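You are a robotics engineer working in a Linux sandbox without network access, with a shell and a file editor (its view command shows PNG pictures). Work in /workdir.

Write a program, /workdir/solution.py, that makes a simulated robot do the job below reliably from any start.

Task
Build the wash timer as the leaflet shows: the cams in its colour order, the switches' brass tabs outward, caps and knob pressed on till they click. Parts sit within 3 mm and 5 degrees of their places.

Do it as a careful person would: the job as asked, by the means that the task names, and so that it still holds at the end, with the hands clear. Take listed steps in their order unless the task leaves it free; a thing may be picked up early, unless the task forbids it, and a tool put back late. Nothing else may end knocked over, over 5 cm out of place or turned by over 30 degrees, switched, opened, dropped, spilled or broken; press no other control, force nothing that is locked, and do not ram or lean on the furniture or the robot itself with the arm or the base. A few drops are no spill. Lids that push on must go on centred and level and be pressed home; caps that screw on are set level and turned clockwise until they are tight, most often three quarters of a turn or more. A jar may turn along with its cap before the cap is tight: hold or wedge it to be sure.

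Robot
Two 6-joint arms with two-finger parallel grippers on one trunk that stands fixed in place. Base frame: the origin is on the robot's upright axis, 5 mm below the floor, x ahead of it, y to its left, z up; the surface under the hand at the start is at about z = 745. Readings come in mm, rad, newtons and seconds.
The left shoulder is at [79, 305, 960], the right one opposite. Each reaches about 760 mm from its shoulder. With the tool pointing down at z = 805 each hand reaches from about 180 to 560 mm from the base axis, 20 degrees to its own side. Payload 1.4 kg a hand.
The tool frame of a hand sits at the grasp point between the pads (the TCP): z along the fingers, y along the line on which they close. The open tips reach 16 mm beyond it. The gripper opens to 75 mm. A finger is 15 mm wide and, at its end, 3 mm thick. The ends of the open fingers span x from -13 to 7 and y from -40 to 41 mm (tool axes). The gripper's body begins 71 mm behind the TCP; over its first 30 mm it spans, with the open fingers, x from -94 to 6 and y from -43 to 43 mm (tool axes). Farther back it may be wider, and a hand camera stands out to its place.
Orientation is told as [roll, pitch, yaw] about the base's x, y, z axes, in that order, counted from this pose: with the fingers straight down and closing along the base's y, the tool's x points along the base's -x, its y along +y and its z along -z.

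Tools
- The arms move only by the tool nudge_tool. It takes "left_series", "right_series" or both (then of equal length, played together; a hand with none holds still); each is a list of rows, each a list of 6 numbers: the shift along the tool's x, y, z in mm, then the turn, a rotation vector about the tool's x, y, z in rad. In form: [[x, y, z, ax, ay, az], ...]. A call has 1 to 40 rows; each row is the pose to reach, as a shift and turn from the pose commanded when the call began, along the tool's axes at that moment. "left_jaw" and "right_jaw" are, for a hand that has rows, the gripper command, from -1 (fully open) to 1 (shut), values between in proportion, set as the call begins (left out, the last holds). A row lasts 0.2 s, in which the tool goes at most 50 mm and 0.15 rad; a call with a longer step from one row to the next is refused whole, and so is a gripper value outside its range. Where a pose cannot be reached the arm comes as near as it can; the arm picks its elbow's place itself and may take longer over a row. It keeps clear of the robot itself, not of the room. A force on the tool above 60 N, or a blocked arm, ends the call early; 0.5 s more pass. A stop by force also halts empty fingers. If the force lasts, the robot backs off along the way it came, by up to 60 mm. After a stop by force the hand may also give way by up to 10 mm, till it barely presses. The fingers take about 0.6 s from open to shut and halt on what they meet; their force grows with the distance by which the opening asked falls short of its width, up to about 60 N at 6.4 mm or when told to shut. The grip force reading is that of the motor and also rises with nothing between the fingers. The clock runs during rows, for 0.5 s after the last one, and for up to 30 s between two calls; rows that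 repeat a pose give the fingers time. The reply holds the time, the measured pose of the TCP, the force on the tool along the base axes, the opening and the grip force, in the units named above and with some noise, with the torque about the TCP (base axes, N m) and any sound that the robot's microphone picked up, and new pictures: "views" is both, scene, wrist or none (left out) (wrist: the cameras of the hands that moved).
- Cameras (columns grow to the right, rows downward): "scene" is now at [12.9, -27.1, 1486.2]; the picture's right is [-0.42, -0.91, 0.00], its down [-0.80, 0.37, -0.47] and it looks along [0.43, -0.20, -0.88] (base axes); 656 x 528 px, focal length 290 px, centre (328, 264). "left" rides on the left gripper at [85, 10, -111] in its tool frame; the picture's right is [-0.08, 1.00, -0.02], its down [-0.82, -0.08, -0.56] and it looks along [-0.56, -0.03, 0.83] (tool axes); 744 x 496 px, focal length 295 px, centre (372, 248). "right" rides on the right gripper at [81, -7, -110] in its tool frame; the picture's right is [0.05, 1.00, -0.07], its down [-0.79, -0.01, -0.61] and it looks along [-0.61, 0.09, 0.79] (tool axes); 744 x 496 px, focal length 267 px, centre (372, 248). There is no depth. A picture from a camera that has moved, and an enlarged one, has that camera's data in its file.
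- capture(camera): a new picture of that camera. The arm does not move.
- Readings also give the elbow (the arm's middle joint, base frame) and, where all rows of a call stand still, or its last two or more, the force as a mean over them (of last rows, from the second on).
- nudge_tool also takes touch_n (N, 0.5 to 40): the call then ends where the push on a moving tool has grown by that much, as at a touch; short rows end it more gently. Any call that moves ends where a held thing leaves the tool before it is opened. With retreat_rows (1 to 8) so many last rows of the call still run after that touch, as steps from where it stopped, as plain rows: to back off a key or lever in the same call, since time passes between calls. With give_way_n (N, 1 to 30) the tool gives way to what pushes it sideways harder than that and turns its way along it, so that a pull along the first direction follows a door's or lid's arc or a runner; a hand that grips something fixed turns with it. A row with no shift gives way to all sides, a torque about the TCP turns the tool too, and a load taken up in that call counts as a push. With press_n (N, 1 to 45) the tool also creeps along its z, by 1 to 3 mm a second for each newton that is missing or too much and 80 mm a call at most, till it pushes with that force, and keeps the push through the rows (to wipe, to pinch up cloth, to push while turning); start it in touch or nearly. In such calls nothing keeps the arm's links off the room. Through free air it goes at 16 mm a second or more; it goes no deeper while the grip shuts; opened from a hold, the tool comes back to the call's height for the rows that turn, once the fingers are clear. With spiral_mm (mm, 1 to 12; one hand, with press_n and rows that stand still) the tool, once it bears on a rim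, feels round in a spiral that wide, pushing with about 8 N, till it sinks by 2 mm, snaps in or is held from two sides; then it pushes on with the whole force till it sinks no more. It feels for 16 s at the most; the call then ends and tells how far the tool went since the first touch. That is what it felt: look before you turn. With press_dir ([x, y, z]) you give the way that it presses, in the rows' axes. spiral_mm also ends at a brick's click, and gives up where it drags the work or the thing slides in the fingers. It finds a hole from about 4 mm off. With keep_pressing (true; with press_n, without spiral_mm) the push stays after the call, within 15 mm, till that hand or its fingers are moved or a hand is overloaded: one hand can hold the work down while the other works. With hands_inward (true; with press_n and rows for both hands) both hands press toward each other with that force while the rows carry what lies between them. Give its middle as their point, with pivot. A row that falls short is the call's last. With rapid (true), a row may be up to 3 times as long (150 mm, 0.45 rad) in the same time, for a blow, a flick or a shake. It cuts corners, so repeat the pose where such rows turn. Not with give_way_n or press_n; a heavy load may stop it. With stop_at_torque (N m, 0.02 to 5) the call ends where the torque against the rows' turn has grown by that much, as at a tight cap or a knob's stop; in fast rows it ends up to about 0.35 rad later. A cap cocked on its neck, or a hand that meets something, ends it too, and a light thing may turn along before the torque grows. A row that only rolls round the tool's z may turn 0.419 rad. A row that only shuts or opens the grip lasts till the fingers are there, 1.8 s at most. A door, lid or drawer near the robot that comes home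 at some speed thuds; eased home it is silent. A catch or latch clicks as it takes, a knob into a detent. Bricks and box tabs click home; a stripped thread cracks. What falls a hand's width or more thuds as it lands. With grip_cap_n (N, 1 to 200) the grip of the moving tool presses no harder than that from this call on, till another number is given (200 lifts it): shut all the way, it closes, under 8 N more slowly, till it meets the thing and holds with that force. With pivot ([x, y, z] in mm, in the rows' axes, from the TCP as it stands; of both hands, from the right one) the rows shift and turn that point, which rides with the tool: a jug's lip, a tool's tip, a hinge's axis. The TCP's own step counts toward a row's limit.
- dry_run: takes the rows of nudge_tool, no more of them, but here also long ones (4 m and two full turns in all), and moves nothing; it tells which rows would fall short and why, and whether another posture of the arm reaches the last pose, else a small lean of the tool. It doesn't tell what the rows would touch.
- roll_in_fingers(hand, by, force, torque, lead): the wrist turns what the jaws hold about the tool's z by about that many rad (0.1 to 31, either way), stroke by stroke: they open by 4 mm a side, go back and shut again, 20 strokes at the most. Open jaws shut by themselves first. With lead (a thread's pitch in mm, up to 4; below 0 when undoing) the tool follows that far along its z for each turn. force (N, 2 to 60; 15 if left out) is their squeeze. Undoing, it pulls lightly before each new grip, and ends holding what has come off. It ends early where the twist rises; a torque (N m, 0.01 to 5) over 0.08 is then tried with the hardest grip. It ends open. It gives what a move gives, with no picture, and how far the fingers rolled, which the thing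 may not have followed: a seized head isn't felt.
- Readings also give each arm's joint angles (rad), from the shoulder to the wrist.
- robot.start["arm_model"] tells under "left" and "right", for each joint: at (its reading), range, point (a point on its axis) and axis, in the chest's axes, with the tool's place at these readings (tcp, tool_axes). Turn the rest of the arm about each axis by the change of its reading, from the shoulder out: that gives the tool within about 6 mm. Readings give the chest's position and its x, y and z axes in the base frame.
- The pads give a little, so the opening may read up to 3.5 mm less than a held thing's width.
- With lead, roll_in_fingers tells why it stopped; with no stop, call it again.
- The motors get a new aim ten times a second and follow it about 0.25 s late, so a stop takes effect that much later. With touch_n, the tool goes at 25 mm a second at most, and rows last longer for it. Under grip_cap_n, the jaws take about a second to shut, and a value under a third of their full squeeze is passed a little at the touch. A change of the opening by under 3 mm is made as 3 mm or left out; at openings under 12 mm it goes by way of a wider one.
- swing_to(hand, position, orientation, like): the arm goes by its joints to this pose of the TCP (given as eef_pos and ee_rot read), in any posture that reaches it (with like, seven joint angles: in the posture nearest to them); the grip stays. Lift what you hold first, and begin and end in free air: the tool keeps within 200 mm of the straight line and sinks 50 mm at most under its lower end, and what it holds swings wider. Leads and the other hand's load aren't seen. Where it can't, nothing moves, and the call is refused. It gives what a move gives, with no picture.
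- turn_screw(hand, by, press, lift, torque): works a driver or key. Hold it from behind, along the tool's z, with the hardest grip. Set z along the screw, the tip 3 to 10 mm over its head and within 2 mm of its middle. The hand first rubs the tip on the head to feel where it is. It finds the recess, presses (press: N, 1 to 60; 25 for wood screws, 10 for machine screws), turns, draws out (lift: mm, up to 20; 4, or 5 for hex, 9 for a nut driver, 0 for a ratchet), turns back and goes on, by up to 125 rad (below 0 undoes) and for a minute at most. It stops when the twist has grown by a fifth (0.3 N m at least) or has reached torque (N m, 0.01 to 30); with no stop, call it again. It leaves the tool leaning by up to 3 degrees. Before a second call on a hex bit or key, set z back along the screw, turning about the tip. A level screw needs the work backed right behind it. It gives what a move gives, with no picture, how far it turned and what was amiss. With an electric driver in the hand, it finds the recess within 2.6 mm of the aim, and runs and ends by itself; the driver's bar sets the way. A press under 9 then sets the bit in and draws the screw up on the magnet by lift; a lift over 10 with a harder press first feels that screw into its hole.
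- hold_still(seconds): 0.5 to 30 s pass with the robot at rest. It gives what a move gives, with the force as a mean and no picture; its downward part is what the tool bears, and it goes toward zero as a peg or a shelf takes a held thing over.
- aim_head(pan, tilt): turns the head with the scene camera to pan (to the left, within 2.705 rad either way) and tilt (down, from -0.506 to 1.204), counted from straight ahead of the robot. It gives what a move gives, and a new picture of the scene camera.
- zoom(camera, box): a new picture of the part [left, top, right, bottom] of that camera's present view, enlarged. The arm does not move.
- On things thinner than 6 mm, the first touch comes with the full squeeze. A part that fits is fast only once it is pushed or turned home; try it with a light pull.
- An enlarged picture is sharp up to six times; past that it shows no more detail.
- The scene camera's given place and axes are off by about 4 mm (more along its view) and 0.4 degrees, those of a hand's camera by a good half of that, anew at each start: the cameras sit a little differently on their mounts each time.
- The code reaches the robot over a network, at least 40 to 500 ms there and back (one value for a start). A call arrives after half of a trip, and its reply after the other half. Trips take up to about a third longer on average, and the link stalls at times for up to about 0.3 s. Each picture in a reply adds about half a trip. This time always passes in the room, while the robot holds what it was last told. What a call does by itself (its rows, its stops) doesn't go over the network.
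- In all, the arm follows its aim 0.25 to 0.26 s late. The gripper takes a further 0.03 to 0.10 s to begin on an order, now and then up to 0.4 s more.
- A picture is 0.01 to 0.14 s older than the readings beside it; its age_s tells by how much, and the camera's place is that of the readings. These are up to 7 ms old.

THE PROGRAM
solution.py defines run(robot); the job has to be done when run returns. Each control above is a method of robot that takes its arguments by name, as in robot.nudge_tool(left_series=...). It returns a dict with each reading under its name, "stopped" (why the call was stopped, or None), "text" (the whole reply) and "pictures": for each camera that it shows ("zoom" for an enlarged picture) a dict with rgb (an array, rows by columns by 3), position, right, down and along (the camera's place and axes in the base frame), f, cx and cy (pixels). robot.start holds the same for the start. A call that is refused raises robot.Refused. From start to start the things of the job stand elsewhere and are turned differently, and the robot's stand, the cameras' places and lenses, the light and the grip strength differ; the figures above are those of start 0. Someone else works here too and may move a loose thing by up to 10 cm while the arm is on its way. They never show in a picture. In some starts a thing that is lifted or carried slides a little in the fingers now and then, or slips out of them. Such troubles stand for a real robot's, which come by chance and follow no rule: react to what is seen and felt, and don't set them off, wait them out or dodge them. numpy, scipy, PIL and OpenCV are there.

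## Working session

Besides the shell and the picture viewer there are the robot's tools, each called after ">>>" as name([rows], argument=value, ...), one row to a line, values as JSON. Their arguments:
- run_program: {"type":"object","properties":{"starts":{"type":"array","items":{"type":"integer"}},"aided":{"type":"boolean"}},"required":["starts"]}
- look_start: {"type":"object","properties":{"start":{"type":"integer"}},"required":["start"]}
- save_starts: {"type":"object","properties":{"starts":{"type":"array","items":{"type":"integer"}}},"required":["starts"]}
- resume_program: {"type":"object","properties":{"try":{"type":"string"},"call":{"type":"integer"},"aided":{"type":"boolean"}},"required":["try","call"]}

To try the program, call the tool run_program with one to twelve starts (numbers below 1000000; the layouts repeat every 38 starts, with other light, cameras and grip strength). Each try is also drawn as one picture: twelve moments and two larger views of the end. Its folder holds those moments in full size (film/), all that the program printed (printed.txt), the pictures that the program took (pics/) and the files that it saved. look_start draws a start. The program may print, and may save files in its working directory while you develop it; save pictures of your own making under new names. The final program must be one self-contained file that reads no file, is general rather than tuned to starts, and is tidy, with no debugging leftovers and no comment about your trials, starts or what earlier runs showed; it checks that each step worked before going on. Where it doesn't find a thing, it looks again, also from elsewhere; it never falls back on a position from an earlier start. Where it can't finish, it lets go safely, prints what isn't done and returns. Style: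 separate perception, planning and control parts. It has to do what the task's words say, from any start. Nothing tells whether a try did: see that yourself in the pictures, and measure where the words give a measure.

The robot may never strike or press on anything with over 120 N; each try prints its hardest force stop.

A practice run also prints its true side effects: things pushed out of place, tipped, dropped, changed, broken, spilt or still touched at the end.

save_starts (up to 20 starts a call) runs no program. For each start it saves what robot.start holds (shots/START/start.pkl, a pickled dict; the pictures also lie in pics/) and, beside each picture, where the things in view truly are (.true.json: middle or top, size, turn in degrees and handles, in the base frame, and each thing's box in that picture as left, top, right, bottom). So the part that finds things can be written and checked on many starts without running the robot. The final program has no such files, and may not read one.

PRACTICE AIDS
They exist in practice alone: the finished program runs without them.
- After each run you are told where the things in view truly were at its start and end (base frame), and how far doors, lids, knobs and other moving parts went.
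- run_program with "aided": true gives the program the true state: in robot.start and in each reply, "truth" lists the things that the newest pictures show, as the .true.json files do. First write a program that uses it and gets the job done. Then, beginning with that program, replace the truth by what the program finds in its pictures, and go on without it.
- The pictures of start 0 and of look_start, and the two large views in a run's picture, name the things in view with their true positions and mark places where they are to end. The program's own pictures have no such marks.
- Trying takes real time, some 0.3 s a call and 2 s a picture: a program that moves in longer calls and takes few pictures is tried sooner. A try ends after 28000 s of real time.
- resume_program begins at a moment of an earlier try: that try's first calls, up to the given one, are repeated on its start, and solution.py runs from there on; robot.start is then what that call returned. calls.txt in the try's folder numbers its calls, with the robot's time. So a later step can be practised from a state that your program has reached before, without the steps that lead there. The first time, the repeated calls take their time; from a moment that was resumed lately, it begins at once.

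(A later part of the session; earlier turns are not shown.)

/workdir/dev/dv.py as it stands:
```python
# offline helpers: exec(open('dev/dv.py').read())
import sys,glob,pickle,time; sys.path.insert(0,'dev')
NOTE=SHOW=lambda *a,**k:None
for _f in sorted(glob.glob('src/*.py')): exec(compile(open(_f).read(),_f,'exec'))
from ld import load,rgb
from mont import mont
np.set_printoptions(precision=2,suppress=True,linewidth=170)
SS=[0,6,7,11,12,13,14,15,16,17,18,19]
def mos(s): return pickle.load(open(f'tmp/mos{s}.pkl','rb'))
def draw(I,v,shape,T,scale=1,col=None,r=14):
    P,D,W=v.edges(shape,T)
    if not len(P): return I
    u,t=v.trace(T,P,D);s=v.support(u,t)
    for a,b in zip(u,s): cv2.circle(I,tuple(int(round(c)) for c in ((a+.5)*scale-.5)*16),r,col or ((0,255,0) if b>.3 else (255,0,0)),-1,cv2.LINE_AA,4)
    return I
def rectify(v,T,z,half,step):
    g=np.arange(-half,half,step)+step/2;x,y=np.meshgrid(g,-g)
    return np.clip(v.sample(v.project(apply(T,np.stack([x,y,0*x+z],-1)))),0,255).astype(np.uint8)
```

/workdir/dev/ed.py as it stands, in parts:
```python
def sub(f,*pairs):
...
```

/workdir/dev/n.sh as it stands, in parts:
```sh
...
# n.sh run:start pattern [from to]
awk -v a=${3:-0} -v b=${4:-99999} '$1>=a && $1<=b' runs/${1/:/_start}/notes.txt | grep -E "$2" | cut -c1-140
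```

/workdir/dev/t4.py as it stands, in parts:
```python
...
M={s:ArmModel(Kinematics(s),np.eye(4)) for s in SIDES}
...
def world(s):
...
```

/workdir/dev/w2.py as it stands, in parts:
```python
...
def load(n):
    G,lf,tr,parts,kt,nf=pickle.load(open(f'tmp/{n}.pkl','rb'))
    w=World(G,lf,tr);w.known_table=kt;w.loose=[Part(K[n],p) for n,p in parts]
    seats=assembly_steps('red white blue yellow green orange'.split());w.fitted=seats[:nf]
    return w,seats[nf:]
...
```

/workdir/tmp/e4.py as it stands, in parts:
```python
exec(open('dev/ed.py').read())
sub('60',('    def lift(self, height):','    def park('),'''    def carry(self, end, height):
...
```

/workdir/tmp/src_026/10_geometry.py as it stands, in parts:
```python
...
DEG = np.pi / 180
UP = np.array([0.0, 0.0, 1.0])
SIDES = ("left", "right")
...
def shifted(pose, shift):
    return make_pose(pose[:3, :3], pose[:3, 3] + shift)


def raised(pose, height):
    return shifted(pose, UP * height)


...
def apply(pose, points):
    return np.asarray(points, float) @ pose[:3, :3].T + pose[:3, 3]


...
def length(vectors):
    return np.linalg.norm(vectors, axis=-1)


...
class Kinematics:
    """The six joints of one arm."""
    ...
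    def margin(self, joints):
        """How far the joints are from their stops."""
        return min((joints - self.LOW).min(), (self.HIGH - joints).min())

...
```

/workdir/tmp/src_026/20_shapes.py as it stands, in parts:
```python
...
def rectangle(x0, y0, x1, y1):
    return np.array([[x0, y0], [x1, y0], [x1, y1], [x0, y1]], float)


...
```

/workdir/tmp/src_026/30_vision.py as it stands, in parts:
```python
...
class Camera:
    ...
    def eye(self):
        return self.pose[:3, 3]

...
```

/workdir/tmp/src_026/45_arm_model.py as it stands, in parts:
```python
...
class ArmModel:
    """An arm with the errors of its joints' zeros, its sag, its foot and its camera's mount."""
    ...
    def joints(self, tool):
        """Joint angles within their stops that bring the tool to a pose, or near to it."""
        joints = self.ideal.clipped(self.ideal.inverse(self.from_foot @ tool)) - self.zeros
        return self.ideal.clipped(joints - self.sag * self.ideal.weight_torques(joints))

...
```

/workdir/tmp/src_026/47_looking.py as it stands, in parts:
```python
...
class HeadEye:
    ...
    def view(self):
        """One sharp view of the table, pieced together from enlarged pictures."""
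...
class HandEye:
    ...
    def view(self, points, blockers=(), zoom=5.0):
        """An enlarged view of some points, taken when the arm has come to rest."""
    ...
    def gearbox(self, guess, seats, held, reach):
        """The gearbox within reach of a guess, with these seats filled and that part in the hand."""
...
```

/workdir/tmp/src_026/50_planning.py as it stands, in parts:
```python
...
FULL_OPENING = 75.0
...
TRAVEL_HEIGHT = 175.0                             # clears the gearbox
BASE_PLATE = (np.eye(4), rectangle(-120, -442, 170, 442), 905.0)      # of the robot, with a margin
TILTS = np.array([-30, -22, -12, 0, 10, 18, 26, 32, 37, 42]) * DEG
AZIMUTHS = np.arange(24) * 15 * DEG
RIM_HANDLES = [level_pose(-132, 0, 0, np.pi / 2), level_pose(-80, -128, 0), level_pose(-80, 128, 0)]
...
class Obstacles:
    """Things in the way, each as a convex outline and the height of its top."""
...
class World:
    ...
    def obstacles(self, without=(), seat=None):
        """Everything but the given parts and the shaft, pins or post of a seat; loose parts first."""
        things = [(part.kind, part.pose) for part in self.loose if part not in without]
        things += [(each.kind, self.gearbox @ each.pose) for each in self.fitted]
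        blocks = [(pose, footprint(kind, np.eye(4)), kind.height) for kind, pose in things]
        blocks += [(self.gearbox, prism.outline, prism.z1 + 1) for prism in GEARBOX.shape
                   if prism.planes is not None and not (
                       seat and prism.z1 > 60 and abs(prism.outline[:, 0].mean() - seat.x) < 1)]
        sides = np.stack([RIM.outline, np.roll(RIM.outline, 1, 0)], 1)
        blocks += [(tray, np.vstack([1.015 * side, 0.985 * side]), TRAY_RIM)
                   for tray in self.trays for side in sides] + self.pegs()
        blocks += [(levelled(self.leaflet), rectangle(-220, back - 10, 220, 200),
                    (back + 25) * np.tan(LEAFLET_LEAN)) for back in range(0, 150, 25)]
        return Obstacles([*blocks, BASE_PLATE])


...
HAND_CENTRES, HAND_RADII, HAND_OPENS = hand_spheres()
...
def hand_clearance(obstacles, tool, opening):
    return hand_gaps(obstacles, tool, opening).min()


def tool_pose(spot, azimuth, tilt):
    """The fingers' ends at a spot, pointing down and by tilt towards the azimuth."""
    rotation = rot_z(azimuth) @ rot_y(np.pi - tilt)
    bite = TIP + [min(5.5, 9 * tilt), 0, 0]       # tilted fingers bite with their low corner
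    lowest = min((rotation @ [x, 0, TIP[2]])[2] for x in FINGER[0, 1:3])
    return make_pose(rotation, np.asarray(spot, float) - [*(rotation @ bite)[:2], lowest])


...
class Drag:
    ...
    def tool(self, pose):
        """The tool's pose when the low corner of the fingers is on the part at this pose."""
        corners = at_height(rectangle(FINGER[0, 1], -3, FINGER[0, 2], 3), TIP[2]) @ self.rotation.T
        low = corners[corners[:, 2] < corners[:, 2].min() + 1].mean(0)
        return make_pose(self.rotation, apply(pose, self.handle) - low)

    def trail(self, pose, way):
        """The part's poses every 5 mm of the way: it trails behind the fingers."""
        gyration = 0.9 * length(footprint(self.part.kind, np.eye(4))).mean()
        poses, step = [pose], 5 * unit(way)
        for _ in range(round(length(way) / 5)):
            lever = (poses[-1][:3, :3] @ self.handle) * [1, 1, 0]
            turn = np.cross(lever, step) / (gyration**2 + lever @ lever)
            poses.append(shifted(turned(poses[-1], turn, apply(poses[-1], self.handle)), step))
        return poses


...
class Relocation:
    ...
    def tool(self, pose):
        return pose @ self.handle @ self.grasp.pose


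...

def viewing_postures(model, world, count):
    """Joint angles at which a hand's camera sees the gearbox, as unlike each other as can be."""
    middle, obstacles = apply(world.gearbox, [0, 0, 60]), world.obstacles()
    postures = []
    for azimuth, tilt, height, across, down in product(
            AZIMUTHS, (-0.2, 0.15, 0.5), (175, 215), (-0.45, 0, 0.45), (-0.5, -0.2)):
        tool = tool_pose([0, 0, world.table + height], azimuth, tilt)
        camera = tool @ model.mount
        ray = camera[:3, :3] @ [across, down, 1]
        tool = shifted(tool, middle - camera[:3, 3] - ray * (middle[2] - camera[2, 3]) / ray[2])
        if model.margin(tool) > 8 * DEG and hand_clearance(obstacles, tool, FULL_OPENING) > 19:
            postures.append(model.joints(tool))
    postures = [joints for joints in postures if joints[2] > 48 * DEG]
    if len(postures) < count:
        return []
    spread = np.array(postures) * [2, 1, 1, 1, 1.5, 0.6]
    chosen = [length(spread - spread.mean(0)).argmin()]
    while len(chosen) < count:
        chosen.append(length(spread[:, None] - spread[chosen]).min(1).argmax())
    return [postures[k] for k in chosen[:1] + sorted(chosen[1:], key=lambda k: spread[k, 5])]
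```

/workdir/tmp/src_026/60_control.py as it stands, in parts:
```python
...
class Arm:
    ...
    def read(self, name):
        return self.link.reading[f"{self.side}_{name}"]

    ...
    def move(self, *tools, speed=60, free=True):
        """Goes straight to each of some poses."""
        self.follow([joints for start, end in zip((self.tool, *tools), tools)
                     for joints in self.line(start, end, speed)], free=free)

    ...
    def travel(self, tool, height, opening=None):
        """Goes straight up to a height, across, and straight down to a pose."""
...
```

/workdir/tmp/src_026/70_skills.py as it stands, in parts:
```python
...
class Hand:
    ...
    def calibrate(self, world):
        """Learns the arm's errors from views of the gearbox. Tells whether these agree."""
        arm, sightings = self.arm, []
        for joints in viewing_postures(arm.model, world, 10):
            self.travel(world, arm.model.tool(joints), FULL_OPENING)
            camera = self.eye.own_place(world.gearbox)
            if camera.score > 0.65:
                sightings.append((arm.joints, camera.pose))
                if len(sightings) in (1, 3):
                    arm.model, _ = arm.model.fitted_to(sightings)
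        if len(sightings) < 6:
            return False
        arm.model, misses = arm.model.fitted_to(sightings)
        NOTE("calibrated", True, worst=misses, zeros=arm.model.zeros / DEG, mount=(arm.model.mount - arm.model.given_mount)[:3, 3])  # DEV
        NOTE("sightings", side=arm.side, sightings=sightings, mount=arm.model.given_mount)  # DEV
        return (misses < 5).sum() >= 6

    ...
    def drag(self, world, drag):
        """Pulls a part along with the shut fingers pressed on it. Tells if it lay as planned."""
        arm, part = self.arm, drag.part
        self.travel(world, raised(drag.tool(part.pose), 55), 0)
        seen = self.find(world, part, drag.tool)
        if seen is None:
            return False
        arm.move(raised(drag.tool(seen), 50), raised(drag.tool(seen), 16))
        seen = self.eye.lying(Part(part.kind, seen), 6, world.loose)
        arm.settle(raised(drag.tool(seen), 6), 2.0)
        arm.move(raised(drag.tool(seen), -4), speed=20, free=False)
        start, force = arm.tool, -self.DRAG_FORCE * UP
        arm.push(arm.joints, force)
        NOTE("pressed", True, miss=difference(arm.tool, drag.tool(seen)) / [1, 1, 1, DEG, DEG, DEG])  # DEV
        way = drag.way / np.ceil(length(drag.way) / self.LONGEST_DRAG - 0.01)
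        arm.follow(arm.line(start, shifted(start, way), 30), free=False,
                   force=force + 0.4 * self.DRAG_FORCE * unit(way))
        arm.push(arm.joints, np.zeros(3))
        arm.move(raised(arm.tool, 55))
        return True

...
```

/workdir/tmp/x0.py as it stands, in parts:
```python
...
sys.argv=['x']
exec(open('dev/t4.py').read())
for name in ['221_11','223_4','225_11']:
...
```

View /workdir/tmp/m.png

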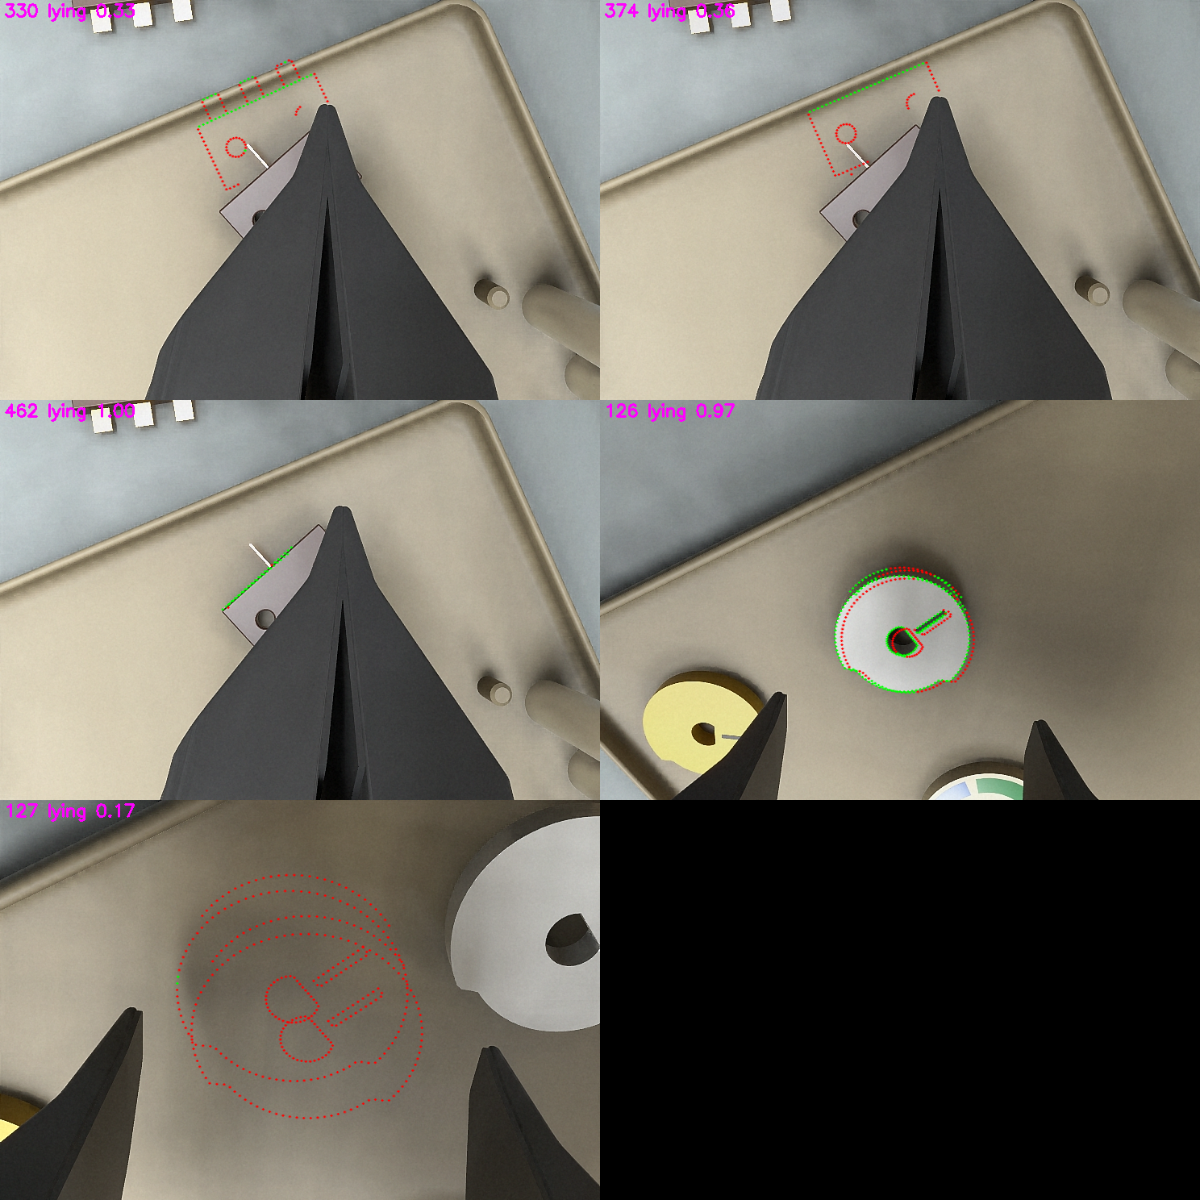

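```bash
cd /workdir && cat > tmp/e.py <<'EOF'
exec(open('dev/ed.py').read())
sub('50',
'''BASE_PLATE = (np.eye(4), rectangle(-120, -442, 170, 442), 905.0)      # of the robot, with a margin
''','''BASE_PLATE = (np.eye(4), rectangle(-120, -442, 170, 442), 905.0)      # of the robot, with a margin
MAST = (np.eye(4), rectangle(-200, -110, 70, 110), 1600.0)            # which bears the robot's head
''',
'return Obstacles([*blocks, BASE_PLATE])','return Obstacles([*blocks, BASE_PLATE, MAST])',
'''    def trail(self, pose, way):''','''    def hover(self, pose, height):
        """The tool this high above the part, placed so that the fingers do not hide it."""
        back = UP - max(0.0, self.rotation[2, 0]) * self.rotation[:, 0]
        return shifted(self.tool(pose), height * back / back[2])

    def trail(self, pose, way):''')
sub('70',
'''            self.travel(world, arm.model.tool(joints), FULL_OPENING)
            camera''','''            with suppress(Trouble):               # a view from short of the posture may do as well
                self.travel(world, arm.model.tool(joints), FULL_OPENING)
            camera''',
'self.travel(world, raised(drag.tool(part.pose), 55), 0)','self.travel(world, drag.hover(part.pose, 55), 0)',
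'arm.move(raised(drag.tool(seen), 50), raised(drag.tool(seen), 16))','arm.move(drag.hover(seen, 50), drag.hover(seen, 16))')
EOF
python3 tmp/e.py; dev/build.sh; cat > tmp/x4.py <<'EOF'
import sys
sys.argv=['x']
exec(open('dev/t4.py').read())
np.set_printoptions(precision=0,suppress=True,linewidth=200)
import inspect
src=open('src/50_planning.py').read();src=src[src.index('def viewing_postures'):].replace('def viewing_postures','def vp2').replace('    if len(postures) < count:','    return postures\n    if 0:')
exec(src)
for s in list(range(28))+list(range(100,128)):
    w=world(s);o=[]
    for side in SIDES:
        P=vp2(M[side],w,10);C=np.array(viewing_postures(M[side],w,10))
        xm=min(apply(M[side].tool(q),HAND_CENTRES)[np.abs(apply(M[side].tool(q),HAND_CENTRES)[:,1])<70][:,0].min(initial=999) for a,b in zip(C,C[1:]) for q in np.linspace(a,b,12)) if len(C) else -999
        o.append((len(P),round(xm)))
    if min(a for a,b in o)<150 or min(b for a,b in o)<60: print(s,w.gearbox[:2,3],o)
EOF
OMP_NUM_THREADS=1 python3 tmp/x4.py
```

```text
2602 solution.py
0 [ 458. -229.] [(19, 122), (277, 122)]
1 [ 395. -244.] [(17, 106), (331, 122)]
2 [ 383. -165.] [(53, 141), (333, 121)]
3 [ 408. -119.] [(83, 99), (292, 141)]
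4 [510. -20.] [(76, 127), (104, 122)]
5 [536. -40.] [(43, 153), (80, 158)]
6 [ 483. -184.] [(21, 105), (224, 146)]
7 [493. -69.] [(47, 115), (136, 136)]
8 [558. -95.] [(22, 154), (83, 154)]
9 [ 422. -130.] [(55, 107), (263, 115)]
10 [458. -31.] [(121, 133), (173, 135)]
11 [474.  62.] [(181, 111), (79, 109)]
12 [481. 173.] [(224, 108), (24, 108)]
13 [ 375. -138.] [(80, 116), (312, 109)]
14 [488. -27.] [(81, 105), (115, 141)]
15 [489.  24.] [(130, 106), (93, 111)]
16 [ 495. -146.] [(28, 117), (170, 158)]
17 [ 498. -185.] [(19, 120), (212, 170)]
18 [ 448. -149.] [(38, 111), (232, 109)]
19 [ 420. -238.] [(17, 122), (297, 114)]
20 [ 472. -210.] [(19, 135), (254, 191)]
21 [ 301. -248.] [(30, 122), (292, 127)]
22 [482. -87.] [(52, 105), (187, 105)]
23 [ 374. -122.] [(100, 98), (328, 108)]
24 [506.  24.] [(112, 105), (76, 105)]
25 [ 377. -275.] [(15, 105), (346, 105)]
26 [ 396. -209.] [(31, 102), (332, 126)]
27 [ 442. -259.] [(15, 105), (292, 105)]
100 [ 462. -246.] [(16, 121), (274, 165)]
101 [ 390. -222.] [(26, 96), (328, 117)]
102 [ 386. -139.] [(77, 141), (329, 132)]
103 [ 397. -144.] [(63, 104), (313, 183)]
104 [518. -42.] [(53, 140), (108, 158)]
105 [556. -72.] [(26, 152), (79, 199)]
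106 [ 465. -214.] [(19, 128), (259, 175)]
107 [492. -69.] [(48, 114), (136, 135)]
108 [ 563. -126.] [(20, 185), (93, 170)]
109 [ 436. -110.] [(59, 111), (225, 164)]
110 [459. -14.] [(138, 133), (156, 163)]
111 [461.  63.] [(195, 98), (96, 152)]
112 [495. 197.] [(218, 122), (20, 132)]
113 [ 362. -166.] [(59, 133), (325, 158)]
114 [474. -33.] [(95, 143), (137, 162)]
115 [493.  28.] [(122, 110), (86, 110)]
116 [ 510. -109.] [(36, 107), (143, 153)]
117 [ 485. -177.] [(23, 107), (235, 173)]
118 [ 465. -167.] [(25, 129), (224, 154)]
119 [ 429. -212.] [(19, 119), (282, 118)]
120 [ 454. -229.] [(19, 117), (286, 117)]
121 [ 293. -222.] [(36, 124), (278, 118)]
122 [469. -97.] [(53, 143), (213, 125)]
123 [ 356. -144.] [(92, 116), (331, 143)]
124 [518.  61.] [(123, 116), (47, 116)]
125 [ 377. -284.] [(14, 104), (348, 104)]
126 [ 414. -244.] [(16, 102), (328, 102)]
127 [ 430. -276.] [(14, 119), (303, 151)]
```

```bash
cd /workdir && python3 - <<'EOF'
p='src/50_planning.py';s=open(p).read()
s=s[:s.index('def viewing_postures')]+'''def postures_facing(model, world, heights, downs):
    """Joint angles at which a hand at one of these heights has the gearbox in its camera's view."""
    middle, obstacles = apply(world.gearbox, [0, 0, 60]), world.obstacles()
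    for azimuth, tilt, height, across, down in product(
            AZIMUTHS, (-0.2, 0.15, 0.5), heights, (-0.45, 0, 0.45), downs):
        tool = tool_pose([0, 0, world.table + height], azimuth, tilt)
        camera = tool @ model.mount
        ray = camera[:3, :3] @ [across, down, 1]
        tool = shifted(tool, middle - camera[:3, 3] - ray * (middle[2] - camera[2, 3]) / ray[2])
        if (model.margin(tool) > 8 * DEG and model.joints(tool)[2] > 48 * DEG
                and hand_clearance(obstacles, tool, FULL_OPENING) > 19):
            yield model.joints(tool)


def viewing_postures(model, world, count):
    """Postures from which a hand sees the gearbox, from near if it can, and all unlike."""
    postures = list(postures_facing(model, world, (175, 215), (-0.5, -0.2)))
    if len(postures) < 2 * count:
        postures += postures_facing(model, world, (195, 250), (-0.62, -0.35))
    if len(postures) < count:
        return postures
    spread = np.array(postures) * [2, 1, 1, 1, 1.5, 0.6]
    chosen = [length(spread - spread.mean(0)).argmin()]
    while len(chosen) < count:
        chosen.append(length(spread[:, None] - spread[chosen]).min(1).argmax())
    return [postures[k] for k in chosen[:1] + sorted(chosen[1:], key=lambda k: spread[k, 5])]
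'''
open(p,'w').write(s)
EOF
dev/build.sh; cat > tmp/x4.py <<'EOF'
import sys
sys.argv=['x']
exec(open('dev/t4.py').read())
np.set_printoptions(precision=0,suppress=True,linewidth=200)
w=world(27)
for x,y in ((442,-259),(500,-280),(520,-300),(560,-200),(600,-100),(400,-330),(500,280)):
    w.gearbox[:2,3]=x,y;w.leaflet[0,3]=1000
    side='left' if y<0 else 'right'
    a=len(list(postures_facing(M[side],w,(175,215),(-.5,-.2))));b=len(list(postures_facing(M[side],w,(195,250),(-.62,-.35))))
    C=viewing_postures(M[side],w,10)
    print(x,y,a,b,np.array([length((M[side].tool(q)@M[side].mount)[:3,3]-w.gearbox[:3,3]) for q in C]))
print(M['left'].mount)
EOF
OMP_NUM_THREADS=1 python3 tmp/x4.py
```

```text
2608 solution.py
442 -259 15 14 [300. 426. 275. 326. 426. 426. 395. 260. 347. 300.]
500 -280 7 11 [322. 326. 426. 395. 300. 426. 395. 326. 426. 395.]
520 -300 2 7 [347. 347. 426. 395. 322. 426. 395. 322. 426.]
560 -200 11 14 [300. 426. 395. 300. 426. 426. 275. 347. 326. 426.]
600 -100 18 17 [275. 322. 426. 260. 426. 426. 275. 260. 322. 426.]
400 -330 7 12 [300. 426. 395. 300. 426. 395. 426. 275. 347. 322.]
500 280 7 12 [347. 426. 395. 426. 326. 426. 300. 395. 426. 326.]
[[1. 0. 0. 0.]
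 [0. 1. 0. 0.]
 [0. 0. 1. 0.]
 [0. 0. 0. 1.]]
```

```bash
cd /workdir && cat > tmp/x4.py <<'EOF'
import sys
sys.argv=['x']
exec(open('dev/t4.py').read())
np.set_printoptions(precision=0,suppress=True,linewidth=200)
L=pickle.load(open('runs/026_start65/log.pkl','rb'))
M={e['side']:ArmModel(Kinematics(e['side']),e['mount']) for e in L if e['tag']=='sightings'}
def info(w,side):
    a=len(list(postures_facing(M[side],w,(175,215),(-.5,-.2))))
    C=viewing_postures(M[side],w,10)
    pts=np.vstack([apply(M[side].tool(q),HAND_CENTRES) for a_,b in zip(C,C[1:]) for q in np.linspace(a_,b,12)])
    return a,round(pts[np.abs(pts[:,1])<70][:,0].min(initial=999))
w=world(27)
for x,y in ((442,-259),(500,-280),(520,-300),(560,-200),(600,-100),(400,-330),(500,280)):
    w.gearbox[:2,3]=x,y;w.leaflet[0,3]=1000
    print(x,y,info(w,'left' if y<0 else 'right'))
print([(s,*[info(world(s),side) for side in SIDES]) for s in range(28)])
EOF
OMP_NUM_THREADS=1 python3 tmp/x4.py
```

```text
442 -259 (18, 116)
500 -280 (6, 174)
520 -300 (3, 244)
560 -200 (13, 200)
600 -100 (21, 204)
400 -330 (7, 142)
500 280 (10, 153)
[(0, (22, 118), (245, 115)), (1, (25, 115), (282, 123)), (2, (76, 133), (286, 180)), (3, (96, 104), (257, 123)), (4, (99, 126), (117, 122)), (5, (61, 140), (106, 179)), (6, (28, 109), (221, 139)), (7, (67, 109), (150, 101)), (8, (29, 193), (100, 177)), (9, (73, 118), (231, 104)), (10, (137, 126), (183, 141)), (11, (184, 114), (109, 146)), (12, (218, 133), (31, 111)), (13, (93, 123), (265, 161)), (14, (102, 104), (139, 100)), (15, (139, 105), (113, 101)), (16, (30, 121), (179, 157)), (17, (26, 124), (204, 106)), (18, (44, 128), (228, 113)), (19, (25, 145), (254, 136)), (20, (28, 141), (242, 128)), (21, (32, 99), (252, 146)), (22, (76, 98), (186, 102)), (23, (110, 128), (281, 140)),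 (24, (128, 122), (99, 118)), (25, (20, 113), (299, 105)), (26, (38, 121), (289, 108)), (27, (18, 115), (256, 98))]
```

```bash
cd /workdir; for f in runs/01[3-9]_*/notes.txt runs/02[4-6]_*/notes.txt; do grep -H -B4 "slipped out\|thud" $f | grep -v "(.*pic" | cut -c1-170; done | sed 's/notes.txt//' | head -60; ls -d runs/01[348]_* runs/02[4-6]_* | wc -l
```

```text
runs/013_start0/-723 taken w=33.50 d=[1.80 -0.14 2.09 0.78 -0.27 -0.24]
runs/013_start0/-724 TEXT stopped in row 4 (right hand): the held thing left the tool; the commanded pose is now the measured one
runs/013_start0/-724 trouble what=the right arm stopped short: stopped in row 4 (right hand): the held thing left the tool; the commanded pose is now the measure
runs/013_start0/:724 trouble what=(freeing) the bridge has slipped out
runs/014_start10/-67 seen2 d=[-0.71 -0.08 -1.06 0.03 0.20 -0.03] miss=[0.26 0.14 0.17 0.15 -0.14 -0.13]
runs/014_start10/-68 down miss=[0.90 0.20 1.08 -0.08 -0.16 -0.04]
runs/014_start10/-70 TEXT stopped in row 6 (left hand): the held thing left the tool; the commanded pose is now the measured one
runs/014_start10/-70 trouble what=the left arm stopped short: stopped in row 6 (left hand): the held thing left the tool; the commanded pose is now the measured 
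runs/014_start10/:70 trouble what=(freeing) the ratchet wheel has slipped out
runs/025_start20/-346 seen2 d=[0.27 -1.27 0.63 0.07 -0.21 -0.06] miss=[-0.99 -1.00 1.44 0.23 -0.14 -0.06]
runs/025_start20/-347 down miss=[-1.05 0.73 0.68 0.26 0.28 -0.00]
runs/025_start20/-350 taken w=43.20 d=[0.55 0.12 -1.06 -0.03 0.30 -0.13]
runs/025_start20/:353 TEXT heard: thud | stopped in row 6 (right hand): the held thing left the tool; the commanded pose is now the measured one
56
```

```bash
cd /workdir && cat src/20_shapes.py; sed -n '1,/^def settle/p' src/40_finding.py
```

```text
# ==================================================================================================
# PERCEPTION: the shapes of things
# ==================================================================================================

def circle(radius, x=0.0, y=0.0):
    return polar(radius, np.arange(48) * np.pi / 24) + [x, y]


def rectangle(x0, y0, x1, y1):
    return np.array([[x0, y0], [x1, y0], [x1, y1], [x0, y1]], float)


def flatted(radius, flat):
    """A circle with a flat on its -y side."""
    return np.maximum(circle(radius), [-radius, -flat])


def along_outline(outline, spacing):
    """Evenly spaced points on a closed outline, and its direction at them."""
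    sides = np.roll(outline, -1, 0) - outline
    marks = np.r_[0, np.cumsum(length(sides))]
    count = max(8, round(marks[-1] / spacing))
    way = (np.arange(count) + 0.5) * marks[-1] / count
    index = np.searchsorted(marks, way) - 1
    directions = unit(sides)[index]
    return outline[index] + directions * (way - marks[index])[:, None], directions


class Prism:
    """An upright piece with a counter-clockwise outline; without height, a mark or a hole's rim.

    top, bottom and side tell how much the edges there count in a fit.
    """

    def __init__(self, outline, z0, z1=None, spacing=2.0, top=1.0, bottom=0.0, side=0.0):
        self.outline, self.z0, self.z1 = outline, z0, z0 if z1 is None else z1
        self.top, self.bottom, self.side, self.spacing = top, bottom, side, spacing
        self.points, self.directions = along_outline(outline, spacing)
        self.planes = None
        if z1 is not None:
            normals = polar(1, np.arange(16) * np.pi / 8)
            walls = np.c_[at_height(normals, 0), (outline @ normals.T).max(0) + 0.7]
            self.planes = np.vstack([walls, [0, 0, 1, z1 - 0.2], [0, 0, -1, -z0 - 0.2]])

    def edges(self, eye):
        """Points, directions and weight of each edge that faces the eye."""
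        if self.top:
            yield at_height(self.points, self.z1), at_height(self.directions, 0), self.top
        grazing = 0.15 * abs(eye[2] - self.z0)
        if self.bottom:
            sight = eye[:2] - self.points
            near = sight[:, 0] * self.directions[:, 1] - sight[:, 1] * self.directions[:, 0]
            near = near > grazing
            yield (at_height(self.points[near], self.z0), at_height(self.directions[near], 0),
                   self.bottom)
        rays = self.outline - eye[:2]
        middle = rays.mean(0)
        if self.side and length(middle) > grazing + length(rays - middle).max():
            bearing = np.arctan2(rays @ [-middle[1], middle[0]], rays @ middle)
            heights = np.arange(self.z0 + self.spacing / 2, self.z1, self.spacing)
            for corner in self.outline[[bearing.argmin(), bearing.argmax()]]:
                points = np.c_[np.tile(corner, (len(heights), 1)), heights]
                yield points, np.tile(UP, (len(heights), 1)), self.side


def visible_edges(shape, eye):
    """Points, directions and weights of the edges of a list of prisms that the eye can see."""
    edges = [(*edge, index) for index, prism in enumerate(shape) for edge in prism.edges(eye)]
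    points, directions = (np.vstack([edge[k] for edge in edges]) for k in (0, 1))
    weights, owners = (np.concatenate([[edge[k]] * len(edge[0]) for edge in edges]) for k in (2, 3))
    seen = np.ones(len(points), bool)
    for index, prism in enumerate(shape):
        if prism.planes is not None:
            seen &= (owners == index) | ~hidden_by(prism.planes, points, eye)
    return points[seen], directions[seen], weights[seen]


def face_edges(shape, z):
    """Points and directions of the level edges at about one height."""
    prisms = [prism for prism in shape
              if prism.top and abs(prism.z1 - z) < 2.1 or prism.bottom and abs(prism.z0 - z) < 1]
    return (np.vstack([prism.points for prism in prisms]),
            np.vstack([prism.directions for prism in prisms]))


def solids_of(shape, pose):
    return [moved_planes(pose, prism.planes) for prism in shape if prism.planes is not None]


PLATE = 8.0                                       # thickness of all flat parts
DECK, PLINTH = 38.0, 46.0                         # heights on the gearbox
SHAFT_TOP, POST_TOP, PIN_TOP = 123.7, 114.3, 95.7
POST_X, PIN_X, PIN_Y = 88.0, 46.0, 13.0
PILLAR = 58.0
LABEL_FIELDS = [(-39 + 17.25 * k, -38.0) for k in range(6)]
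NOTCHES = {                                       # from and to, in degrees round each cam
    "red": [(23.5, 67.5), (203.5, 247.5)],
    "orange": [(63.5, 117.5), (193.5, 212.5), (313.5, 347.5)],
    "yellow": [(133.5, 257.5)],
    "green": [(33.5, 57.5), (163.5, 227.5)],
    "blue": [(3.5, 37.5), (113.5, 147.5), (303.5, 337.5)],
    "white": [(83.5, 187.5)],
}


def gearbox_shape():
    shape = [
        Prism(rectangle(-103.8, -49.3, 103.8, 49.3), 0, DECK - 0.6, 3.8, 0.2, 0.1),
        Prism(flatted(4.95, 3.0), DECK, SHAFT_TOP - 1, 3.2, 0.3, 0.2, 1),
        Prism(flatted(4.2, 2.0), SHAFT_TOP, spacing=1.5, top=0.5),
        Prism(rectangle(34.1, -21.9, 57.6, 21.9), DECK, PLINTH - 0.5, 2.3, 1, 0.5),
        Prism(circle(18, -52, 26), DECK, 48.2, 2.2, 0, 0.5),
        Prism(circle(17, -52, 26), 49.2, spacing=2.2, top=0.5),
        Prism(rectangle(-75.1, -45.6, 75.1, -30.4), DECK + 0.1, spacing=3),
    ]
    for sign in (-1, 1):
        shape += [Prism(circle(3.96, sign * POST_X), DECK, POST_TOP - 1, 3.2, 0.3, 0.2, 1),
                  Prism(circle(2.85, sign * POST_X), POST_TOP, spacing=1.2),
                  Prism(circle(2.44, PIN_X, sign * PIN_Y), PLINTH, PIN_TOP - 1, 3.2, 0, 0, 1),
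                  Prism(circle(1.55, PIN_X, sign * PIN_Y), PIN_TOP, spacing=1)]
        shape += [Prism(circle(3.1, sign * 96, y), DECK + 0.4, top=0.5) for y in (-40, 40)]
    return shape + [Prism(rectangle(x - 7.5, y - 6.05, x + 7.5, y + 6.05), DECK + 0.1,
                          spacing=3.3, top=0.5) for x, y in LABEL_FIELDS]


def keyed_hole():
    return Prism(flatted(5.36, 3.37), PLATE, spacing=0.9)


def cam_shape(notches):
    angles = np.arange(0.5, 360, 2)
    radius = np.full(len(angles), 23.0)
    for start, end in notches:
        inside = (end - start) / 2 - np.abs(wrap(angles - (start + end) / 2, 360))
        radius -= 3 * np.clip(inside / 6 + 0.5, 0, 1)
    return [Prism(polar(radius, angles * DEG), 0, PLATE, 1.5, 1, 0.3), keyed_hole(),
            Prism(rectangle(-0.9, -18, 0.9, -6), PLATE + 0.1, spacing=1.2)]


def ratchet_shape():
    angles = (np.arange(30)[:, None] * 12 + [0.3, 10.5]).ravel() * DEG
    return [Prism(polar(np.tile([23.0, 25.0], 30), angles), 0, PLATE, 0.9, 1, 0.3), keyed_hole()]


def dial_shape():
    shape = [Prism(circle(28), 0, PLATE, 2, 1, 0.3), keyed_hole(),
             Prism(np.array([[0, -26.5], [3.3, -16.6], [-3.3, -16.6]]), PLATE)]
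    for start in (0, 110, 190, 280):
        arc = np.linspace(start, start + 70, 16) * DEG
        shape.append(Prism(np.vstack([polar(25.8, arc), polar(18.2, arc[::-1])]), PLATE, spacing=3))
    return shape


def switch_shape():
    return ([Prism(rectangle(-11.7, -21.9, 11.7, 21.9), 0, PLATE - 0.1, 1.5, 1, 0.3)]
            + [Prism(circle(3.25, 0, y), PLATE, spacing=1) for y in (-PIN_Y, PIN_Y)]
            + [Prism(rectangle(11, y - 3, 20, y + 3), 4.5, spacing=1.5, top=0.3)
               for y in (-14, 0, 14)])


def bridge_shape():
    return [Prism(rectangle(-102, -17, 102, 17), 0, PLATE, 3, 1, 0.3)] + [
        Prism(circle(radius, x), PLATE, spacing=1)
        for radius, x in ((5.1, -POST_X), (6.2, 0), (5.1, POST_X))]


def leaflet_panel(step):
    """Left, bottom, right and top of a step's panel, from the middle of the leaflet's foot."""
    row, column = divmod(step - 1, 5)
    return -202 + 80.8 * column, 182.7 - 87.3 * row, -121.2 + 80.8 * column, 270 - 87.3 * row


LEAFLET_LEAN = 60 * DEG
LEAFLET = [Prism(rectangle(-210, 0, 210, 297), 0, spacing=14)] + [
    Prism(rectangle(*leaflet_panel(step)), 0, spacing=14) for step in range(1, 16, 2)]
TRAY_FLOOR, TRAY_RIM = 4.0, 15.5
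RIM = Prism(rectangle(-132, -128, 132, 128), 0, TRAY_RIM, 5)
TRAY_PEGS = [circle(4.5, x, 89.5) for x in (-32.5, 22.5)]         # in the tray of the small parts


@dataclass(eq=False)
class Kind:
    """A sort of part. Its frame lies in its underside and is turned as the gearbox once fitted."""

    name: str
    shape: list
    height: float
    period: float                                 # turn after which it is the same; 0 if round


GEARBOX = Kind("gearbox", gearbox_shape(), DECK, 2 * np.pi)
TRAY = Kind("tray", [RIM], TRAY_RIM, np.pi)
CAMS = {colour: Kind(f"{colour} cam", cam_shape(notches), PLATE, 2 * np.pi)
        for colour, notches in NOTCHES.items()}
RATCHET = Kind("ratchet wheel", ratchet_shape(), PLATE, 2 * np.pi)
DIAL = Kind("dial", dial_shape(), PLATE, 2 * np.pi)
SWITCH = Kind("switch", switch_shape(), PLATE, 2 * np.pi)
BRIDGE = Kind("bridge", bridge_shape(), PLATE, np.pi)
SPACER = Kind("pillar", [Prism(circle(8), 0, PILLAR, 1.5, 1, 0.5, 0.5),
                         Prism(circle(4.45), PILLAR, spacing=1)], PILLAR, 0)
CAP = Kind("cap", [Prism(circle(8), 0, 12, 1, 1, 1, 1)], 14, 0)
KNOB = Kind("knob", [Prism(circle(14.6), 0, 11, 1.5, 0, 0.3),
                     Prism(circle(14.2), 11, 16.3, 1.5, 0.3),
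                     Prism(circle(11), 18, spacing=1.2)], 18, 0)


def assembly_shape(seats):
    """The gearbox with the parts on it; of these only counts what they hide."""
    return GEARBOX.shape + [Prism(footprint(seat.kind, seat.pose), seat.z,
                                  seat.z + seat.kind.height + 0.5, top=0) for seat in seats]


# ==================================================================================================
# PERCEPTION: finding the things on the table
# ==================================================================================================

TABLE_GUESS = 742.0
WORK_AREA = np.array([[110.0, -820.0], [830.0, 820.0]])
HUES = {"red": 2, "orange": 26, "yellow": 52, "green": 140, "blue": 222}
LYING = np.array([4, 4, 2, 0.01, 0.01, 0.1])      # freedom of a thing that lies on the table


@dataclass(eq=False)
class Part:
    kind: Kind
    pose: np.ndarray
    score: float = 0.0

    @property
    def place(self):
        return self.pose[:3, 3]

    @property
    def sure(self):
        """Whether it matches too well to be something else; fine teeth always match less well."""
        return self.score > (0.6 if self.kind is RATCHET else 0.75)


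def plan_of(view, area, z, step, blur=1.0):
    return Plan(view, level_pose(*area[0], z), area[1] - area[0], step, blur)


def turns_of(period, step):
    return np.arange(0, period - step / 2, step) if period else [0.0]


def find_gearbox(view, table, shape, guesses=()):
    plan = plan_of(view, WORK_AREA, table + DECK, 2.0)
    spots = plan.search(*face_edges(GEARBOX.shape, DECK), turns_of(np.pi * 2, 4 * DEG), 8, 40)
    guesses = [*guesses, *(spot.pose @ level_pose(0, 0, -DECK, turn)
                           for spot in spots for turn in (0, np.pi))]
    freedom = [15, 15, 15, 0.005, 0.005, 0.1]
    best = ranked(fit(view, shape, guess, freedom, (8, 6, 4, 3, 2, 2)) for guess in guesses)[0]
    return track(view, shape, best.pose, 20, freedom)


def colour_mismatch(rgb, colour):
    """From 0 to 1: how unlike a white-balanced sample is to a named colour."""
    hue, saturation, _ = cv2.cvtColor(np.float32([[rgb]]), cv2.COLOR_RGB2HSV)[0, 0]
    vivid = np.clip((saturation - 0.12) / 0.15, 0, 1)
    if colour not in HUES:
        return vivid
    return min(1, abs(wrap(hue - HUES[colour], 360)) / 60 + (1 - vivid) / 2)


def ring(pose, radius, z):
    return apply(pose, at_height(circle(radius), z))


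def best_turn(view, kind, pose):
    """The turn about its middle at which a disc agrees best with the view."""
    points, directions = (at_height(values, z) for values, z in
                          zip(face_edges(kind.shape, kind.height), (kind.height, 0)))
    weights = np.where(length(points[:, :2]) < 19, 3.0, 1.0)
    blur = max(1.0, round(0.25 * view.focal / view.depth(pose[:3, 3])))
    poses = [pose @ level_pose(0, 0, 0, turn) for turn in turns_of(kind.period, 2 * DEG)]
    pixels, tangents = np.stack([view.trace(each, points, directions) for each in poses], 1)
    return poses[np.argmax(view.support(pixels, tangents, blur) @ weights)]


def search_pattern(kind):
    """The outline by which a kind is searched, and the turns in which it is tried."""
    if kind is SWITCH:
        return *face_edges(kind.shape, PLATE), turns_of(np.pi, 6 * DEG)
    if kind is BRIDGE:
        return *face_edges(kind.shape, PLATE), turns_of(np.pi, 2 * DEG)
    radii = {RATCHET: (23.8, 5.4), DIAL: (28, 25.8, 18.2, 5.4), SPACER: (8, 4.45), CAP: (8,),
             KNOB: (14.2, 11)}.get(kind, (23, 5.4))
    shape = [Prism(circle(radius), 0, spacing=radius / 8) for radius in radii]
    return *face_edges(shape, 0), [0.0]


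def narrowing(view, pose, start):
    """Reaches in pixels for a fit whose guess may be off by start (mm)."""
    reach = max(4.0, start * view.focal / view.depth(pose[:3, 3]))
    return [*np.geomspace(reach, 2, 2 + int(np.log2(reach / 2) * 1.3)), 2]


def flat_contrast(view, pose):
    """How sharp an edge the view shows where a disc at this pose has the flat of its hole."""
    grid = np.stack(np.meshgrid(np.linspace(-3.6, 3.6, 19), np.arange(-4.2, -2.55, 0.1)), -1)
    rows = view.sample(view.project(apply(pose, at_height(grid, PLATE))))
    return np.sqrt(length(rows[3:] - rows[:-3])).mean(1).max()


def settle(view, kind, pose, freedom):
```

```bash
cd /workdir && for f in runs/01[1-9]_*/notes.txt runs/02[0-6]_*/notes.txt; do grep -v "(.*pic" $f | grep -B2 "TEXT.*\(left the tool\|thud\)" | cut -c1-150 | sed "s|^|$(dirname $f | cut -c6-) |"; done | head -60; cat > tmp/x5.py <<'EOF'
exec(open('dev/lg.py').read())
for d in sorted(glob.glob('runs/0[12]*/log.pkl')):
    L=pickle.load(open(d,'rb'));mv=0;kind=None
    for e in L:
        if not isinstance(e,dict): continue
        if e.get('tag')=='move': kind=e.get('kind')
        if e.get('tag')=='seen2': mv+=1
        if e.get('tag')=='call' and 'left the tool' in str(e['reply'].get('stopped')):
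            side='left' if 'left hand' in e['reply']['stopped'] else 'right'
            print(d[5:-8],'take no',mv,kind,e['n'],e['reply'][side+'_eef_pos'],e['reply'].get('heard'))
EOF
python3 tmp/x5.py
```

```text
013_start0 720 down miss=[-1.64 -0.61 -3.04 0.38 0.77 -0.34]
013_start0 723 taken w=33.50 d=[1.80 -0.14 2.09 0.78 -0.27 -0.24]
013_start0 724 TEXT stopped in row 4 (right hand): the held thing left the tool; the commanded pose is now the measured one
014_start10 67 seen2 d=[-0.71 -0.08 -1.06 0.03 0.20 -0.03] miss=[0.26 0.14 0.17 0.15 -0.14 -0.13]
014_start10 68 down miss=[0.90 0.20 1.08 -0.08 -0.16 -0.04]
014_start10 70 TEXT stopped in row 6 (left hand): the held thing left the tool; the commanded pose is now the measured one
015_start4 88 slid total=[0.16 -0.95 0.00 0.00 0.00 -0.40] miss=[37.2 -0.59 0.00 0.00 0.00 21.6]
015_start4 88 move kind=SLIDE side=right cost=6.04 tilt=26.00 stop=False
015_start4 94 TEXT stopped in row 17 (right hand): the held thing left the tool; the commanded pose is now the measured one
015_start4 --
015_start4 133 slid total=[0.20 -1.02 0.00 0.00 0.00 -0.38] miss=[37.2 -0.66 0.00 0.00 0.00 21.6]
015_start4 133 move kind=SLIDE side=right cost=6.02 tilt=26.00 stop=False
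015_start4 139 TEXT stopped in row 11 (right hand): the held thing left the tool; the commanded pose is now the measured one
015_start4 --
015_start4 155 survey g=0.95 n=20 of=20 trays=[460.1 -307.6 -10.6 613.8 265.9 -24.6] low=[(0.66, 'ratchet wheel')]
015_start4 155 move kind=SLIDE side=right cost=6.02 tilt=26.00 stop=False
015_start4 161 TEXT stopped in row 5 (right hand): the held thing left the tool; the commanded pose is now the measured one
015_start4 --
015_start4 177 survey g=0.94 n=20 of=20 trays=[460.1 -307.6 -10.6 613.8 265.9 -24.6] low=[(0.67, 'ratchet wheel')]
015_start4 177 move kind=SLIDE side=right cost=6.05 tilt=26.00 stop=False
015_start4 186 TEXT stopped in row 6 (right hand): the held thing left the tool; the commanded pose is now the measured one
015_start4 --
015_start4 225 survey g=0.94 n=20 of=20 trays=[460.1 -307.6 -10.6 618.7 277.1 -23.6] low=[(0.66, 'ratchet wheel')]
015_start4 225 move kind=SLIDE side=right cost=6.07 tilt=26.00 stop=False
015_start4 231 TEXT stopped in row 26 (right hand): the held thing left the tool; the commanded pose is now the measured one
024_start43 108 down miss=[-1.78 -0.43 -0.84 -0.00 0.43 -0.01]
024_start43 111 taken w=47.20 d=[1.66 0.01 0.36 0.03 0.57 0.20]
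024_start43 112 TEXT stopped in row 6 (left hand): the held thing left the tool; the commanded pose is now the measured one
024_start43 --
024_start43 151 seen2 d=[1.28 0.74 0.31 0.07 -0.05 0.08] miss=[0.66 0.25 -0.77 0.11 0.06 0.04]
024_start43 152 down miss=[1.04 0.79 1.26 0.02 -0.07 0.03]
024_start43 154 TEXT stopped in row 6 (right hand): the held thing left the tool; the commanded pose is now the measured one
025_start20 347 down miss=[-1.05 0.73 0.68 0.26 0.28 -0.00]
025_start20 350 taken w=43.20 d=[0.55 0.12 -1.06 -0.03 0.30 -0.13]
025_start20 353 TEXT heard: thud | stopped in row 6 (right hand): the held thing left the tool; the commanded pose is now the measured one
025_start53 739 down miss=[-2.10 0.44 -1.57 -0.23 0.48 -0.01]
025_start53 742 taken w=33.60 d=[1.25 -0.42 1.06 0.48 0.22 -0.19]
025_start53 743 TEXT stopped in row 7 (right hand): the held thing left the tool; the commanded pose is now the measured one
013_start0 take no 24 bridge 724 [554.6, -530.6, 821.6] None
014_start10 take no 1 ratchet wheel 70 [440.9, 328.5, 781.8] None
015_start4 take no 0 SLIDE 94 [478.7, -26.9, 856.4] None
015_start4 take no 0 SLIDE 139 [484.4, -25.5, 854.1] None
015_start4 take no 0 SLIDE 161 [495.3, -30.3, 858.9] None
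015_start4 take no 0 SLIDE 186 [492.8, -28.3, 857.4] None
015_start4 take no 0 SLIDE 231 [463.3, -30.4, 853.6] None
024_start43 take no 1 ratchet wheel 112 [384.5, 251.6, 864.4] None
024_start43 take no 3 ratchet wheel 154 [406.5, -230.3, 786.3] None
025_start20 take no 12 switch 353 [351.2, -27.1, 840.6] thud
025_start53 take no 20 bridge 743 [576.8, -309.0, 876.3] None
```

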